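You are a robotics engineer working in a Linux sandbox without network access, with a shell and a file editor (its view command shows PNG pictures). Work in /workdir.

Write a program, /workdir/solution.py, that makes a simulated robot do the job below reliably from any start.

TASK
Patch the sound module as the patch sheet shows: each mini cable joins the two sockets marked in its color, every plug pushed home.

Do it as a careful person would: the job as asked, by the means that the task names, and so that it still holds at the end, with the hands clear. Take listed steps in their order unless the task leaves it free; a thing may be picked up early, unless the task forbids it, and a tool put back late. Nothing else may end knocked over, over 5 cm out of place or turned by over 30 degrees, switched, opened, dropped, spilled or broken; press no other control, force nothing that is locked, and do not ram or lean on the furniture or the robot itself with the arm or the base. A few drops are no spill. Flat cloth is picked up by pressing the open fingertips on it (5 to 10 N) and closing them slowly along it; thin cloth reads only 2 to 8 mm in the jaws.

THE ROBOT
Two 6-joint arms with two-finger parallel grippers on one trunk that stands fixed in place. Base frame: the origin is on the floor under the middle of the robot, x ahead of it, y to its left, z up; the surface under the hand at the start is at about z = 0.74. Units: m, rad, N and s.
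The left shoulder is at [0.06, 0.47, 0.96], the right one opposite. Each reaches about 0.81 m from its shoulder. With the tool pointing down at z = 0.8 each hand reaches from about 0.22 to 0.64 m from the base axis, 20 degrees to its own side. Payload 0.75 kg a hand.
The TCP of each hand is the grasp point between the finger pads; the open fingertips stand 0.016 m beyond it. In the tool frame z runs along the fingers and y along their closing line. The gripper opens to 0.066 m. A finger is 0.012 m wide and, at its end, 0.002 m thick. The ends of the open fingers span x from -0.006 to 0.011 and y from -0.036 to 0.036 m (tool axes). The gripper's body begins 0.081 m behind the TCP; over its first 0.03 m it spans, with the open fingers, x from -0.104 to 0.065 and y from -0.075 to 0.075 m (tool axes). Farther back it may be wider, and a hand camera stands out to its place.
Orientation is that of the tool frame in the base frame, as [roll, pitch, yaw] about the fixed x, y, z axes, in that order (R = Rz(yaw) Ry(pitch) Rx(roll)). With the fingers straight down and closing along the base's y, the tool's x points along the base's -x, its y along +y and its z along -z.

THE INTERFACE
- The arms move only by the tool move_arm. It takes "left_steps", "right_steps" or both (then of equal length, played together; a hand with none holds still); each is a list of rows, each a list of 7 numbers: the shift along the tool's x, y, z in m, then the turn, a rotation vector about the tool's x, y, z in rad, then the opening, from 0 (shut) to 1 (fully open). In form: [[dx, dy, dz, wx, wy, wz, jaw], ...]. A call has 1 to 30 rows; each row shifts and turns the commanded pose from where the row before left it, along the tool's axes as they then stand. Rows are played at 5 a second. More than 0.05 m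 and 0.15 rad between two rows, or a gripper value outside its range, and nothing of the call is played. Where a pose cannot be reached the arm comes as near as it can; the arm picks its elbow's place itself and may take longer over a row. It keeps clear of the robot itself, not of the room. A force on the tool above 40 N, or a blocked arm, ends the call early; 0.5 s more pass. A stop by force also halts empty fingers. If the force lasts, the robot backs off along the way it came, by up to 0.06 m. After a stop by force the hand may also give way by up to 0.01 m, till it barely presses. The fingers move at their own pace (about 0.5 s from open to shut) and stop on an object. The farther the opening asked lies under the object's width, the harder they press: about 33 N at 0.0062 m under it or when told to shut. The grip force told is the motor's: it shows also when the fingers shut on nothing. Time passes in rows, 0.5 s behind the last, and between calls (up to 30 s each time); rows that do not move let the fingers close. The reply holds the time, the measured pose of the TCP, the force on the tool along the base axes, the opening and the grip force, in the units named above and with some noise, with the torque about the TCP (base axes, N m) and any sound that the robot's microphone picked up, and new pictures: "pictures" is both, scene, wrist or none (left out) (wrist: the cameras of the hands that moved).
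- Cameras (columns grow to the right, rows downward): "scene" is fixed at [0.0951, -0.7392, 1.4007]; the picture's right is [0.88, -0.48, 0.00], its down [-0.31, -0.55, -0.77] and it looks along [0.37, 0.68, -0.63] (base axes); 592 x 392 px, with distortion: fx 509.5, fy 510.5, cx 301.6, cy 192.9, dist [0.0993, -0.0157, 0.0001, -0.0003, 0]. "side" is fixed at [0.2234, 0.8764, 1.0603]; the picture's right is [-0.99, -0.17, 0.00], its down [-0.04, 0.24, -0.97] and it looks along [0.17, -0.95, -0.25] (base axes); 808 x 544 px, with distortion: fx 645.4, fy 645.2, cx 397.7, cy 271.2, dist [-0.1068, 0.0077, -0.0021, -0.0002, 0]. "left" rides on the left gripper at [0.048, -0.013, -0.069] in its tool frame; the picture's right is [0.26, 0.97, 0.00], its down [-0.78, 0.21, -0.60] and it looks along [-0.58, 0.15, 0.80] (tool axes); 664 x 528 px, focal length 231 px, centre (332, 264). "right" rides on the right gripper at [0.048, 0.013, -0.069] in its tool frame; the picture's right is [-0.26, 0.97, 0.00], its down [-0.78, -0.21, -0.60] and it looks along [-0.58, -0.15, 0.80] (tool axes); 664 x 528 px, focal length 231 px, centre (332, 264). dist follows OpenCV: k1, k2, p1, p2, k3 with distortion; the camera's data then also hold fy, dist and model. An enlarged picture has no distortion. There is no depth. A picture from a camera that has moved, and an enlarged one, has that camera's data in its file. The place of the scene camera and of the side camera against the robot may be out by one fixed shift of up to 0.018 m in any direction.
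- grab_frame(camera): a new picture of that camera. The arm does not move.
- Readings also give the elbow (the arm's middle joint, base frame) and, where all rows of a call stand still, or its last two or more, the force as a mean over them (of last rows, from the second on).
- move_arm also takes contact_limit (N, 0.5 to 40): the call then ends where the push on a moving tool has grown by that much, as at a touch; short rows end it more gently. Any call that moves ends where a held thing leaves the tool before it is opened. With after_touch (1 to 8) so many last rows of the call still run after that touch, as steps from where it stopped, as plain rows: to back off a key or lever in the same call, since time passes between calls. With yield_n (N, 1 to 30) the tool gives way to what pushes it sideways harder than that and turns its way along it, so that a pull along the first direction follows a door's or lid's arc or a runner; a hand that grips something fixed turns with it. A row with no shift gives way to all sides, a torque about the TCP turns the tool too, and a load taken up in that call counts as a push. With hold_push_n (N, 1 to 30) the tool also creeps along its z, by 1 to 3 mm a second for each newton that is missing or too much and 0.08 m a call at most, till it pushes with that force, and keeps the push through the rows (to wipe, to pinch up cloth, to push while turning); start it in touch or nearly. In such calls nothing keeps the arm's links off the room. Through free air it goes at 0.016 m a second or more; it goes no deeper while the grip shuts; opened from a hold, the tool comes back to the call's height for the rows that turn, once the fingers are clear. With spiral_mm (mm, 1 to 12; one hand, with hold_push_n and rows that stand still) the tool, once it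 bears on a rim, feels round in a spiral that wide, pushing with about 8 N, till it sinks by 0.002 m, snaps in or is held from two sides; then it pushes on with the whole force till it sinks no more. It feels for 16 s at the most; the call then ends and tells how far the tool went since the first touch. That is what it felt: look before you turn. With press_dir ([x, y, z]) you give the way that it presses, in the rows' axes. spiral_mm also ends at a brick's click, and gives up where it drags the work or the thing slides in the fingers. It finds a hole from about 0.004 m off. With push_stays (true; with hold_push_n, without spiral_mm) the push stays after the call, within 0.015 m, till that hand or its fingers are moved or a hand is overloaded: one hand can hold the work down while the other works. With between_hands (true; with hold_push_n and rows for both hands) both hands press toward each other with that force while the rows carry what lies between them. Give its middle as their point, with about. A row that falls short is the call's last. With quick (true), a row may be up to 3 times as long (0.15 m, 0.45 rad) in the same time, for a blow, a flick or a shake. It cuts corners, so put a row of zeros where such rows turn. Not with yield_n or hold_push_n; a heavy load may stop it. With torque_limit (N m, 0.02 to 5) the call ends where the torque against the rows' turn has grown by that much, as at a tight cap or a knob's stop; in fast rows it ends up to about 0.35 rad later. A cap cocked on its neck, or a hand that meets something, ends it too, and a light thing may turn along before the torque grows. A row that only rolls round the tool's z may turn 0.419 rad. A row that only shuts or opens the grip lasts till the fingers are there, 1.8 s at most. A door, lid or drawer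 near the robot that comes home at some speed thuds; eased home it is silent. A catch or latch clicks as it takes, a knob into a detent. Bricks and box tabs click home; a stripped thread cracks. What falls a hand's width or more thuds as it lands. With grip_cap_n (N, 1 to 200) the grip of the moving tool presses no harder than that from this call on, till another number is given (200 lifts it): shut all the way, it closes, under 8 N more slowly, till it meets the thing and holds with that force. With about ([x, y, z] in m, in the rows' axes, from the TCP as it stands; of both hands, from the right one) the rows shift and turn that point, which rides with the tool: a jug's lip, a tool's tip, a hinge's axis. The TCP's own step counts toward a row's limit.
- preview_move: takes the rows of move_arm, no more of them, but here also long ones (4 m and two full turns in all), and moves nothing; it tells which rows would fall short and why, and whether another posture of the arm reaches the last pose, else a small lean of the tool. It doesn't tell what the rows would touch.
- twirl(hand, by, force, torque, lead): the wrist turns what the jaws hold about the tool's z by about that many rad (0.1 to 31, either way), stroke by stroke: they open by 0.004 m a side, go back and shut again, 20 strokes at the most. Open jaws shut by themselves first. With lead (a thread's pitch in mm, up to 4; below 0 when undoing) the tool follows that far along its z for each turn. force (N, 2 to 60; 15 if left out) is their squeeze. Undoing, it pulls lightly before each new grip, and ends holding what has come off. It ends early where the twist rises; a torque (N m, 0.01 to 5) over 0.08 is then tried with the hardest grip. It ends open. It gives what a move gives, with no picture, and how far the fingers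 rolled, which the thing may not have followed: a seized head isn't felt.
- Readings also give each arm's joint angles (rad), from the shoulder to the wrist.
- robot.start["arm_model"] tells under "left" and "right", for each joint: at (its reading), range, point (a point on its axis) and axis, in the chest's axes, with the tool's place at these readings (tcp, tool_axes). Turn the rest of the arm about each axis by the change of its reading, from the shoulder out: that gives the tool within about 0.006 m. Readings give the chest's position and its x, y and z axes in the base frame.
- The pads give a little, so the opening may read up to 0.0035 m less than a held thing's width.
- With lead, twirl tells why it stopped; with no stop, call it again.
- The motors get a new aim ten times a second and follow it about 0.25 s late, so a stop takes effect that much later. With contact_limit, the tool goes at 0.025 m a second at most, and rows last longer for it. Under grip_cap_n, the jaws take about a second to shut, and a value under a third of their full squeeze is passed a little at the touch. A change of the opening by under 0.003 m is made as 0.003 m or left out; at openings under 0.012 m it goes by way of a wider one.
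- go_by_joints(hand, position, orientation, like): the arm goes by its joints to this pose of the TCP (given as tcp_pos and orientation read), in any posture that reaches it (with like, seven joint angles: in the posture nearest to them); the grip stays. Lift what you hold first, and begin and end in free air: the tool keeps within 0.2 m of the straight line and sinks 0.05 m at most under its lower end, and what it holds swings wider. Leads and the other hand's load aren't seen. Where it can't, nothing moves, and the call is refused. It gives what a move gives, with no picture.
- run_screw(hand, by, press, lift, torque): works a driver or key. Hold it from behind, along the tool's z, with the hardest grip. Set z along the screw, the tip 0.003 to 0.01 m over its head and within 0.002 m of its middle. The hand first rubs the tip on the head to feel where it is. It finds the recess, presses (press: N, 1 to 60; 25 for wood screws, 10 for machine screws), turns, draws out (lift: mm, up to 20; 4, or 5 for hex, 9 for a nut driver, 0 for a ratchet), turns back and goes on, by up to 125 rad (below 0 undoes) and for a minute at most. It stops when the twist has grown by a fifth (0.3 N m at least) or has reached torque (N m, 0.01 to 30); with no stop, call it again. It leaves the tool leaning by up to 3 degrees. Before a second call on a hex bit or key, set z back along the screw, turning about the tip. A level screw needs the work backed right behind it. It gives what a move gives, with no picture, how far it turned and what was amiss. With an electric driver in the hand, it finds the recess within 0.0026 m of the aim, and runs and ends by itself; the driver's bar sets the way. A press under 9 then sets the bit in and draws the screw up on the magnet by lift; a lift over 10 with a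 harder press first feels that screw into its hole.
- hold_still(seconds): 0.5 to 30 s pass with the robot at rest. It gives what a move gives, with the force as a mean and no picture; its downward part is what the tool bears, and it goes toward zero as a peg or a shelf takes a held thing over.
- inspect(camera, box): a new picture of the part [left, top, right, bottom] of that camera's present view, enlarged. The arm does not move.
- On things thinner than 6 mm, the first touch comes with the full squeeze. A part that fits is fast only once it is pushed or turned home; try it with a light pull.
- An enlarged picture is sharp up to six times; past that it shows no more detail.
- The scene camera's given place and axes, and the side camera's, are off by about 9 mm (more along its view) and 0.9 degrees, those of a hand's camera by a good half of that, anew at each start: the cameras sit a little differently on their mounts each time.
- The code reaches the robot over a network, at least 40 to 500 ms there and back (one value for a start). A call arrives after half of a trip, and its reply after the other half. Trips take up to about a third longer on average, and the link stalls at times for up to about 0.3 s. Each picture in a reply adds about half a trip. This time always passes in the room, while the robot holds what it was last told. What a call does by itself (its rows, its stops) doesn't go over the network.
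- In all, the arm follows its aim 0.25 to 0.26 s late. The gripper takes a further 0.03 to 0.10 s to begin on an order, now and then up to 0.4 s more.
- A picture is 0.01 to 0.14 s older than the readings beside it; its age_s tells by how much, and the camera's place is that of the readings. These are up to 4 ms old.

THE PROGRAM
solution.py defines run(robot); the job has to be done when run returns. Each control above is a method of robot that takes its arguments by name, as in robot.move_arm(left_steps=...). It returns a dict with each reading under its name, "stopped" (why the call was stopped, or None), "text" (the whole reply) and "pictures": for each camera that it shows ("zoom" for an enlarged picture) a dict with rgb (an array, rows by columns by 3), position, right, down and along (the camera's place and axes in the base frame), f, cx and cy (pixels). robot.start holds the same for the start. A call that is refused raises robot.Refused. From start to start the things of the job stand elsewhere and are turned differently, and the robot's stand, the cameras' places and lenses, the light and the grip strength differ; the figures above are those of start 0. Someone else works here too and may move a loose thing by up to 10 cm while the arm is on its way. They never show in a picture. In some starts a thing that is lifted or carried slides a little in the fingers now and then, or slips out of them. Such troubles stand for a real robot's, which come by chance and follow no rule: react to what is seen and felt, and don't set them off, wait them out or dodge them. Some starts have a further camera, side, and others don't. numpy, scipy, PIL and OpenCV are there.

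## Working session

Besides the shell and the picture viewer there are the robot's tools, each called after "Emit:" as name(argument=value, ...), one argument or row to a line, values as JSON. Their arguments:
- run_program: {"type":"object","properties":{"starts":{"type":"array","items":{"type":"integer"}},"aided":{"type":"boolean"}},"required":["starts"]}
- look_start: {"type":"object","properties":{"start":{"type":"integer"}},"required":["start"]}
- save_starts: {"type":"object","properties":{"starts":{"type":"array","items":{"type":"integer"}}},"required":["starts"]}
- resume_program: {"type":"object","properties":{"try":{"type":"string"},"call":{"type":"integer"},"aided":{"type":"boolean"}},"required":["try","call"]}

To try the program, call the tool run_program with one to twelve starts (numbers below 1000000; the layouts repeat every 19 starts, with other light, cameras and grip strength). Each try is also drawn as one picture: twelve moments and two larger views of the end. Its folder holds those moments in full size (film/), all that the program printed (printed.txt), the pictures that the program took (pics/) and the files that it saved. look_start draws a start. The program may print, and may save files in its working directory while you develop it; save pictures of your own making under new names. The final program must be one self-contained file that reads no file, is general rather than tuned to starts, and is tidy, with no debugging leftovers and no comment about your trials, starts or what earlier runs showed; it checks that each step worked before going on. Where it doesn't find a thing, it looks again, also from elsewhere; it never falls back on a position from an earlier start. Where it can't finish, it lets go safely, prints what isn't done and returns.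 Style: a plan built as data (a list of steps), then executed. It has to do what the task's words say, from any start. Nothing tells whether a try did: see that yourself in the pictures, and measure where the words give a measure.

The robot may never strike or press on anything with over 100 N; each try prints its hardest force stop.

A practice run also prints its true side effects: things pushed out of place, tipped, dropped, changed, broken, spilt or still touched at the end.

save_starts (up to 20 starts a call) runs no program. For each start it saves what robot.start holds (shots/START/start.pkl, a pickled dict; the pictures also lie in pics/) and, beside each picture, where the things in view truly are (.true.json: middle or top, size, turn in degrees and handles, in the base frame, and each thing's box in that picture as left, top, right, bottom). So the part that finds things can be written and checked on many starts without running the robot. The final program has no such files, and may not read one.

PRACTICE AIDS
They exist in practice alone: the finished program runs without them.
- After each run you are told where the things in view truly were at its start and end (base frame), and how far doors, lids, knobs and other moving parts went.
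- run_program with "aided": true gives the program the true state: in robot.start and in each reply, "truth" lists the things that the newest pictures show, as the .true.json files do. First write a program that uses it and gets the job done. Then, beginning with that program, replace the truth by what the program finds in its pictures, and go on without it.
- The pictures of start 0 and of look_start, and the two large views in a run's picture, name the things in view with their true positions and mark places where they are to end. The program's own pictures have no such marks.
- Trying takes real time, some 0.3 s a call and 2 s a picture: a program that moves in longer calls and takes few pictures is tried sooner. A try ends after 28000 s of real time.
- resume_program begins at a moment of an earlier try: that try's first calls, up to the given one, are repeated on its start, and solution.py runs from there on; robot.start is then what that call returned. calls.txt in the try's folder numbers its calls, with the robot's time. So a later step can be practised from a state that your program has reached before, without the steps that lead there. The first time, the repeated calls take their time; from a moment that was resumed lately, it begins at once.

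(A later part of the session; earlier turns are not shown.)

```bash
cd /workdir; wc -l src/*.py
```

```text
   100 src/a_geometry.py
   124 src/b_arm.py
    82 src/c_picture.py
   194 src/d_board.py
   205 src/e_plug.py
    77 src/f_world.py
   233 src/g_rig.py
   130 src/h_survey.py
   465 src/i_hold.py
   344 src/j_socket.py
    89 src/k_job.py
     7 src/l_run.py
  2050 total
```

```bash
cd /workdir; cat src/j_socket.py
```

```text
# ---------------------------------------------------------------- plugging in

End = collections.namedtuple("End", "arm socket hold cost")
# The pin's tip hovers over the panel; depths at which it is in the mouth, surely inside, at the spring, and home.
HOVER, IN_MOUTH, INSIDE, AT_SPRING, HOME = 0.009, 0.0008, 0.004, 0.008, 0.0137
OVERLOOK = shift((-0.055, 0, 0.08))
# How far beyond the hole to aim, try after try: a picture tells distances least well.
AIMS = np.array([-0.3, -0.3, -1.5, 0.9, -0.3, -2.7, 2.1]) / 1000
# Once the tip has landed, row by row: the further depth that is asked, and a wiggle of the hand's roll.
WIGGLE = np.transpose([np.linspace(0, 0.004, 9), 0.05 * np.sin(np.arange(9) * np.pi / 2)])


def stations(seats):
    """Where a hand passes that plugs in: at its seat, over it, and on its way back."""
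    return np.array([seats, OVERLOOK @ seats, retracted(seats, 0.03), shift(0.07 * Z) @ retracted(seats, 0.03)])


class Patching:
    """Puts a cable's pins into their sockets and pushes them home, while the other hand minds the other end."""

    def __init__(self, rig, handling):
        self.rig, self.handling, self.world, self.arms = rig, handling, rig.world, rig.arms
        self.order = ()
        self.panel_seen = {}  # for each arm, the panel's pose as its camera last saw it

    # ---- which hand, which socket

    def seats(self, arm, socket, held, standing=None):
        """Tool poses that have a held plug home in a socket, and their costs; other plugs are standing in some sockets."""
        headings = np.arange(-110, 111, 5) * DEG
        poses = upright(held, self.world.socket(socket), PIN, headings)
        joints, margins = arm.solve(stations(poses))
        standing = set(self.world.entered if standing is None else standing) - {socket}
        gaps = self.world.gaps(arm, joints, 0.02, self.world.boxes(standing)).min(0)
        # A push is commanded well below the seat, and the robot refuses commands near its own body.
        gaps = np.c_[gaps, self.world.gaps(arm, arm.solve(shift(-0.06 * Z) @ poses)[0], 0.02, BODY)]
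        return poses, (2 * crowding(gaps, 0.025).sum(1) + 3 * cramp((margins.min(0) + 0.05) / 1.75)
                       + 0.5 * (headings - joints[0, :, 0]) ** 2 + 0.3 * headings ** 2)

    def end(self, arm, socket, standing=None):
        """A cable's end for one hand and one socket, with the best hold and that hold's cost."""
        return min((End(arm, socket, hold, self.seats(arm, socket, hold.plug(), standing)[1].min()) for hold in INSERTS),
                   key=lambda end: end.cost + 6 * end.hold.angle)

    def share_out(self, sockets, standing=None):
        """A cable's two ends: the left socket goes to the left hand."""
        return [self.end(arm, socket, standing) for arm, socket in zip(self.arms, sorted(sockets, key=lambda socket: socket[::-1]))]

    def open_ends(self, colour):
        """The ends of a cable that are not yet home; a last one stays with the hand that holds it."""
        ends = [end for end in self.share_out(self.world.wiring[colour]) if end.socket not in self.world.seated]
        holders = [arm for arm in self.rig.holders() if arm.grip.colour == colour]
        if len(ends) == 1 and holders and ends[0].socket not in self.world.entered:
            return [self.end(holders[0], ends[0].socket)]
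        return ends

    def choose_order(self):
        """Sort the cables from left to right and from the back, unless another order leaves the hands much more room."""
        wiring = self.world.wiring
        plain = sorted(wiring, key=lambda colour: max((column, -row) for row, column in wiring[colour]))

        @functools.cache
        def cost(colour, earlier):
            ends = self.share_out(wiring[colour], [socket for other in earlier for socket in wiring[other]])
            return sum(end.cost ** 2 for end in ends) + 4 * (colour != plain[len(earlier)])

        self.order = min(itertools.permutations(plain),
                         key=lambda order: sum(cost(colour, frozenset(order[:k])) for k, colour in enumerate(order)))
        print('   order', self.order)  # DEV

    def ready(self, end):
        """Whether a hand holds its plug so that it can put it into its socket; less will do once the other plug is home."""
        arm, grip = end.arm, end.arm.grip
        if not grip:
            return False
        leeway = LEEWAY if self.world.seated.intersection(self.world.wiring[grip.colour]) else 1
        cost = self.seats(arm, end.socket, grip.plug @ shift((PIN - AT_SPRING) * Z))[1].min()
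        return grip.misfit(arm.side) < leeway and cost < leeway * (end.cost + 8)

    def take_ends(self, colour):
        """Pass the held cable between the hands till both are ready."""
        for _ in range(4):
            if all(map(self.ready, self.open_ends(colour))):
                self.handling.spread()
                for arm in self.arms:
                    self.handling.see_grip(arm)
            unready = [end for end in self.open_ends(colour) if not self.ready(end)]
            if not unready:
                return
            end = min(unready, key=lambda end: (bool(end.arm.grip), end.arm.pose[2, 3]))
            self.handling.take_hanging(end.arm, end.hold)
        raise Trouble("the plugs sit badly in the hands")

    def pick_last(self, colour):
        """Pick up the loose plug of a cable whose other plug is home."""
        (end,) = self.open_ends(colour)
        self.handling.pick(colour, {arm: min(self.end(arm, end.socket).cost, 8) for arm in self.arms})
        if not self.ready(*self.open_ends(colour)):
            raise Trouble(f"the last {colour} plug sits badly in the hand")

    # ---- over the socket

    def seat_costs(self, end, standing=None):
        """Poses in which an end is nearly home as its hand holds it, or is to hold it, and their costs."""
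        arm, (poses, costs) = end.arm, self.seats(end.arm, end.socket, end.hold.plug(), standing)
        if not arm.grip:
            return poses, costs
        held = arm.grip.plug @ shift(max(0, PIN + 0.002 - clearance(arm.grip.plug, arm.side)) * Z)
        poses, held_costs = self.seats(arm, end.socket, held, standing)
        return poses, held_costs + (0 if arm.grip.firm(arm.side) else costs.clip(0, 20) / 2)

    def leaning(self, arm, socket, offsets, costs, further):
        """Joints that hold a plug at an offset from a socket, leaning away from the robot, so that the slack falls there."""
        which, headings, leans = combinations(np.arange(len(offsets)), np.arange(-90, 91, 15) * DEG, np.array([35, 25, 15, 0]) * DEG)
        turns = rotation(arm.side * level(offsets[which]) * leans[:, None])
        poses = frame(turns, self.world.socket(socket) + offsets[which]) @ upright(arm.grip.plug, np.zeros(3), PLUG_MIDDLE, headings)
        costs = costs[which] - 3 * leans + (headings + arm.side * 40 * DEG) ** 2
        return self.rig.cheapest(arm, poses, costs, "its place over the module", further=further)

    def waiting(self, arm, end, postures):
        """Joints that keep the cable's other end beside a hand that passes through these postures to plug its end in."""
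        bearings, rises = combinations(np.arange(60, 121, 15) * DEG, np.array([0.1, 0.125, 0.15]))
        offsets = about(Z, arm.side * bearings)[..., 0] * np.sqrt((CABLE_REACH - 0.015) ** 2 - rises[:, None] ** 2) + np.outer(rises + 0.02, Z)
        return self.leaning(arm, end.socket, offsets, abs(bearings - 85 * DEG) + 10 * rises,
                            lambda joints: 8 * crowding(gap_between((arm, end.arm), (joints, postures[:, None])).min(0), 0.06))

    def hover(self, end, sibling):
        """Bring a hand over its socket and find the panel; sibling is the socket for the cable's other end."""
        arm, other = end.arm, self.rig.other(end.arm)
        poses, costs = self.seat_costs(end)
        if costs.min() == np.inf:
            raise Trouble(f"the {arm.name} hand cannot reach its socket")
        postures = arm.solve(stations(poses[(costs + self.rig.whim * self.rig.chance.normal(size=len(costs))).argmin()]))[0]
        print('   hover', costs.min().round(2), postures[0].round(2))  # DEV
        arm.jaw = 0 if arm.grip else NARROW / FULL_OPENING
        goals = {arm: postures[1], other: self.waiting(other, end, postures) if other.grip else other.home}
        if arm.grip and sibling in self.world.seated:
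            offset = self.world.socket(end.socket) - self.world.socket(sibling) + 0.095 * Z
            over = self.leaning(arm, sibling, offset[None], np.zeros(1), lambda joints: abs(joints - postures[1]).max(1))
            self.rig.route({arm: over, other: goals.pop(other)})
        self.rig.route(goals)
        self.see_panel(arm, end.socket)

    def see_panel(self, arm, socket):
        """Find the panel afresh in a wide picture, if need be from farther back; notices when the module has been moved."""
        marks = [(PANEL.dot(seated) + 0.014 * Z, self.world.entered[seated]) for seated in self.world.seated]
        for spread in (0.05, 0.15):
            picture = self.rig.look(arm, self.world.socket(socket) + 0.02 * Z, 0.3 + spread)
            guesses = frame(about(X, np.array([0, 4, -4]) * DEG)) @ inverse(picture.pose) @ self.world.panel
            sightings = (PANEL.find(picture, guess, spread, marks) for guess in guesses)
            seen = next((seen for seen in sightings if seen is not None), None)
            if seen is not None:
                self.panel_seen[arm] = picture.pose @ seen
                print('   panel', ((self.panel_seen[arm] - self.world.panel)[:3, 3] * 1e3).round(1), PANEL.last[1], round(PANEL.last[2], 2))  # DEV
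                if length(carry(self.panel_seen[arm], PANEL.dot(socket)) - self.world.socket(socket)) < 0.04:
                    return
                self.world.place_panel([levelled(picture.pose, seen)])
                raise Trouble("the module has moved")
            print('   panel not seen')  # DEV
            self.rig.withdraw(arm, 0.05)
        raise Trouble("the panel was not seen")

    def at_socket(self, arm, socket):
        """The tool's pose relative to a socket, as the panel was last seen."""
        return inverse(self.panel_seen[arm] @ shift(PANEL.dot(socket))) @ arm.pose

    def see_socket(self, arm, socket, held):
        """A close picture of a socket and of a plug that is held so; the panel is found in it afresh."""
        target = (carry(self.panel_seen[arm], PANEL.dot(socket)) + carry(arm.pose, on_axis(held, 0.005))) / 2
        for size, spread in ((0.14, 0.015), (0.3, 0.02)):
            picture = self.rig.look(arm, target, size)
            seen = PANEL.find(picture, inverse(picture.pose) @ self.panel_seen[arm], spread)
            if seen is not None:
                self.panel_seen[arm] = picture.pose @ seen
                return picture
        raise Trouble("the panel was lost from sight")

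    def pin(self, arm, socket):
        """The held plug's frame relative to its socket, as both were last seen."""
        return self.at_socket(arm, socket) @ arm.grip.plug

    def see_pin(self, arm, socket):
        """The frame, relative to its socket, of a held plug whose tip is in the open, from a new picture."""
        if not fit_grip(arm, self.see_socket(arm, socket, arm.grip.plug)):
            self.handling.see_grip(arm)
        p = self.pin(arm, socket); print('   pin', (p[:3, 3] * 1e3).round(1), np.degrees(p[:2, 2]).round(1), PANEL.last[1], round(PANEL.last[2], 2), arm.force, len(arm.grip.sightings))  # DEV
        return self.pin(arm, socket)

    def see_standing(self, arm, socket, colour, held):
        """How deep the plug that should stand in a socket is in it, by the line of sight to its rim; None if none is seen."""
        picture = self.see_socket(arm, socket, held)
        camera = self.at_socket(arm, socket) @ arm.mount
        ranges = np.array([0.002 * X, 0.002 * Y, 0.008 * Z, 0.15 * X, 0.15 * Y]) @ camera[:3, :3]
        plug, merit = fit_plug(picture, picture.likeness(colour), inverse(camera) @ plug_frame(np.zeros(3), -Z, AT_SPRING), ranges, False)
        plug, eye = camera @ plug, camera[:3, 3]
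        sight = near_rim(plug, eye) - eye
        depth = PIN - eye[2] - sight[2] * (length(eye[:2]) - BARREL_RADIUS) / length(sight[:2])
        print('   standing', round(merit, 2), (plug[:3, 3] * 1e3).round(1), np.degrees(plug[:2, 2]).round(1), 'rim', round(depth * 1e3, 1), 'held', ((self.at_socket(arm, socket) @ held)[:3, 3] * 1e3).round(1), arm.force)  # DEV
        return depth if merit > 0.65 and length(on_axis(plug, PIN)[:2]) < 0.006 and length(plug[:2, 2]) < 20 * DEG else None

    def bring(self, arm, socket, held, height):
        """Move the hand so that a plug which is held so stands square, with its tip at a height over the socket."""
        plug, way = arm.pose @ held, height * Z - (self.at_socket(arm, socket) @ held)[:3, 3]
        turn = frame(aligning(plug[:3, 2], -self.panel_seen[arm][:3, 2]), plug[:3, 3] + self.world.panel[:3, :3] @ way)
        self.rig.straight(arm, turn @ shift(-plug[:3, 3]) @ arm.pose, pace=0.4)
        self.panel_seen[arm] = shift((self.world.panel - self.panel_seen[arm])[:3, :3] @ way) @ self.panel_seen[arm]

    def line_up(self, arm, socket):
        """By sight, bring the pin's tip a little over the socket with the plug square to the panel."""
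        for height in (0.03, HOVER, HOVER, HOVER):
            self.bring(arm, socket, arm.grip.plug, height)
            pin = self.see_pin(arm, socket)
            if arm.grip.misfit(arm.side) > LEEWAY:
                self.handling.see_grip(arm)
            if arm.grip.misfit(arm.side) > LEEWAY:
                raise Trouble(f"the {arm.grip.colour} plug has shifted in the {arm.name} hand")
            if length(pin[:3, 3] - HOVER * Z) < 0.005 and length(pin[:2, 2]) < 2.5 * DEG:
                return

    # ---- into the socket

    def steering(self, arm):
        """Joint turns that move the pin's tip.

        First for a metre along each of the panel's axes, by the shoulder and the wrist; then for a metre down by
        the shoulder alone, and how far that takes the tip aside. The other joints rest, and so add no play.
        """
        tip, rear = ((arm.slopes(point) @ self.world.panel[:3, :3]).T for point in on_axis(arm.grip.plug, np.array([0, 0.003])))
        down = SHOULDER / -tip[2, 1]
        return np.linalg.pinv(np.vstack([tip * (SHOULDER + WRIST), (rear - tip) * WRIST]))[:, :3], down, tip @ down + Z

    def peck(self, arm, socket, aim):
        """Aim the tip with the wrist, land it with the shoulder alone, and wiggle it in."""
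        for left in range(6, -1, -1):
            way = aim - self.pin(arm, socket)[:3, 3]
            steer, down, drift = self.steering(arm)
            turns = steer @ way
            height, miss = min(-way[2], turns[1] / down[1]), length((way + drift * way[2])[:2])
            print('      aim', ((way + drift * way[2])[:2] * 1e3).round(1), round(height * 1e3, 1), (turns * 1e3).round(1), arm.looseness[1].round(2))  # DEV
            if not left or (miss < 0.0008 and height > 0.0035):
                break
            if height > 0.0035:
                self.rig.nudge(arm, np.outer((0.5, 1), turns * WRIST))
            else:  # up, and a little down again to take up the shoulder's play
                self.rig.nudge(arm, np.outer(height - HOVER - np.array([0.002, 0.002, 0]), down))
            self.see_pin(arm, socket)
        landing = down * (0.0015 - way[2])
        self.rig.nudge(arm, np.vstack([0.6 * landing, landing + WIGGLE @ (steer @ -Z, np.eye(6)[5])]), free=False)

    def drive(self, arm, socket, depth, force):
        """Push the pin toward a depth in its socket, with the fingers centred over that; tells whether it snapped in."""
        pin = self.pin(arm, socket)
        way = np.r_[-0.7 * on_axis(pin, 0.03)[:2].clip(-0.004, 0.004), min(0, -depth - pin[2, 3])]
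        poses = shift(np.outer((0.4, 0.8, 1, 1, 1, 1, 1), self.world.panel[:3, :3] @ way)) @ arm.pose
        reply = self.rig.press(arm, poses, force * np.array([0.25, 0.6, 1, 1, 1, 0.5, 0]))
        print('   drive', force, "snap" in reply["text"], (way * 1e3).round(1), arm.force)  # DEV
        return "snap" in reply["text"]

    def enter(self, end):
        """Get the pin into its socket, as far as it goes freely. Once it is hidden, the grip that was seen before counts."""
        arm, socket, grip, error = end.arm, end.socket, end.arm.grip, np.zeros(3)
        self.line_up(arm, socket)
        for beyond in AIMS:
            sight = self.at_socket(arm, socket)[:3, :3] @ (grip.plug - arm.mount)[:3, 3]
            print('    try', beyond * 1e3, (error * 1e3).round(1))  # DEV
            self.peck(arm, socket, beyond * level(sight) + error)
            depth, pin = self.see_standing(arm, socket, grip.colour, grip.plug), self.pin(arm, socket)
            if pin[2, 3] > -IN_MOUTH:
                # The tip rests on the panel, so its seen height shows how far its distance is misjudged.
                error = 0.7 * min(pin[2, 3], 0.0008) * sight / sight[2]
            elif length(pin[:2, 3]) < 0.0035 and (pin[2, 3] > -1.1 * INSIDE or length(on_axis(pin, 0.03)[:2]) > 0.0015):
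                self.drive(arm, socket, AT_SPRING, 5)
                depth, pin = self.see_standing(arm, socket, grip.colour, grip.plug), self.pin(arm, socket)
            if pin[2, 3] < -INSIDE and length(pin[:2, 3]) < 0.0045 and (depth is None or depth > INSIDE / 2):
                self.world.entered[socket], grip.socket = grip.colour, socket
                self.world.panel[:2, 3] += (carry(arm.pose, grip.plug[:3, 3]) - self.world.socket(socket))[:2] / 2
                return
            if length(pin[:2, 2]) > 5 * DEG or length(pin[:2, 3]) > 0.009 or pin[2, 3] < -INSIDE / 2:
                self.rig.straight(arm, shift(0.012 * Z) @ arm.pose, pace=0.3)
                self.line_up(arm, socket)
        grip.failures += 1
        raise Trouble(f"the {grip.colour} plug did not find its socket")

    def take_standing(self, end):
        """Grip a plug that stands in its socket."""
        arm, socket, held = end.arm, end.socket, end.hold.plug()
        colour, short = self.world.entered[socket], shift(0.022 * Z) @ held
        self.bring(arm, socket, short, -AT_SPRING)
        depth = self.see_standing(arm, socket, colour, short)
        if depth is None:
            self.world.forget(socket)
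            raise Trouble(f"the {colour} plug no longer stands in its socket")
        for _ in range(4):
            self.bring(arm, socket, held, -depth)
            self.see_socket(arm, socket, held)
            plug = inverse(self.at_socket(arm, socket)) @ plug_frame(np.zeros(3), -Z, depth)
            print('   regrip', ((on_axis(plug, 0.03) - on_axis(held, 0.03)) * 1e3).round(1))  # DEV
            if length(on_axis(plug, 0.03) - on_axis(held, 0.03)) < 0.0025:
                break
        self.handling.shut(arm, colour, end.hold)
        arm.grip.plug, arm.grip.socket = plug, socket

    def push_home(self, end):
        """Push the entered plug till it snaps in, and let go of it. One that is held too flat or jams is gripped anew."""
        arm, socket = end.arm, end.socket
        colour = self.world.entered[socket]
        if arm.grip and not arm.grip.firm(arm.side):
            if self.pin(arm, socket)[2, 3] > 0.001 - AT_SPRING:
                self.drive(arm, socket, AT_SPRING, 5)
            self.handling.let_go(arm)
        for force in (30, 34, 37):
            if not arm.grip:
                self.take_standing(end)
            depth = PIN if self.drive(arm, socket, PIN, force) else self.see_standing(arm, socket, colour, arm.grip.plug)
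            if depth is None or depth < INSIDE / 2:
                arm.grip.socket = None
                self.world.forget(socket)
                raise Trouble(f"the {colour} plug has left its socket")
            if depth > HOME:
                self.world.seated.add(socket)
                self.see_standing(arm, socket, colour, arm.grip.plug)  # DEV
                self.handling.let_go(arm)
                self.rig.withdraw(arm, 0.03)
                return self.rig.straight(arm, shift(0.07 * Z) @ arm.pose)
            if depth > 1.5 * INSIDE:
                self.handling.let_go(arm)
        raise Trouble(f"the {colour} plug did not go home")

    def plug_in(self, colour):
        """Plug in one more end of a cable: one that is under way, or else the more awkward one."""
        sockets = self.world.wiring[colour]

        def urgency(end):
            misfit = end.arm.grip.misfit(end.arm.side) if end.arm.grip else 0
            return end.socket in self.world.entered, self.seat_costs(end, [*self.world.entered, *sockets])[1].min() + 4 * misfit

        end = max(self.open_ends(colour), key=urgency)
        if not (end.arm.grip and end.arm.grip.socket):
            self.hover(end, sockets[1 - sockets.index(end.socket)])
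        if end.socket not in self.world.entered:
            self.enter(end)
        self.push_home(end)
```

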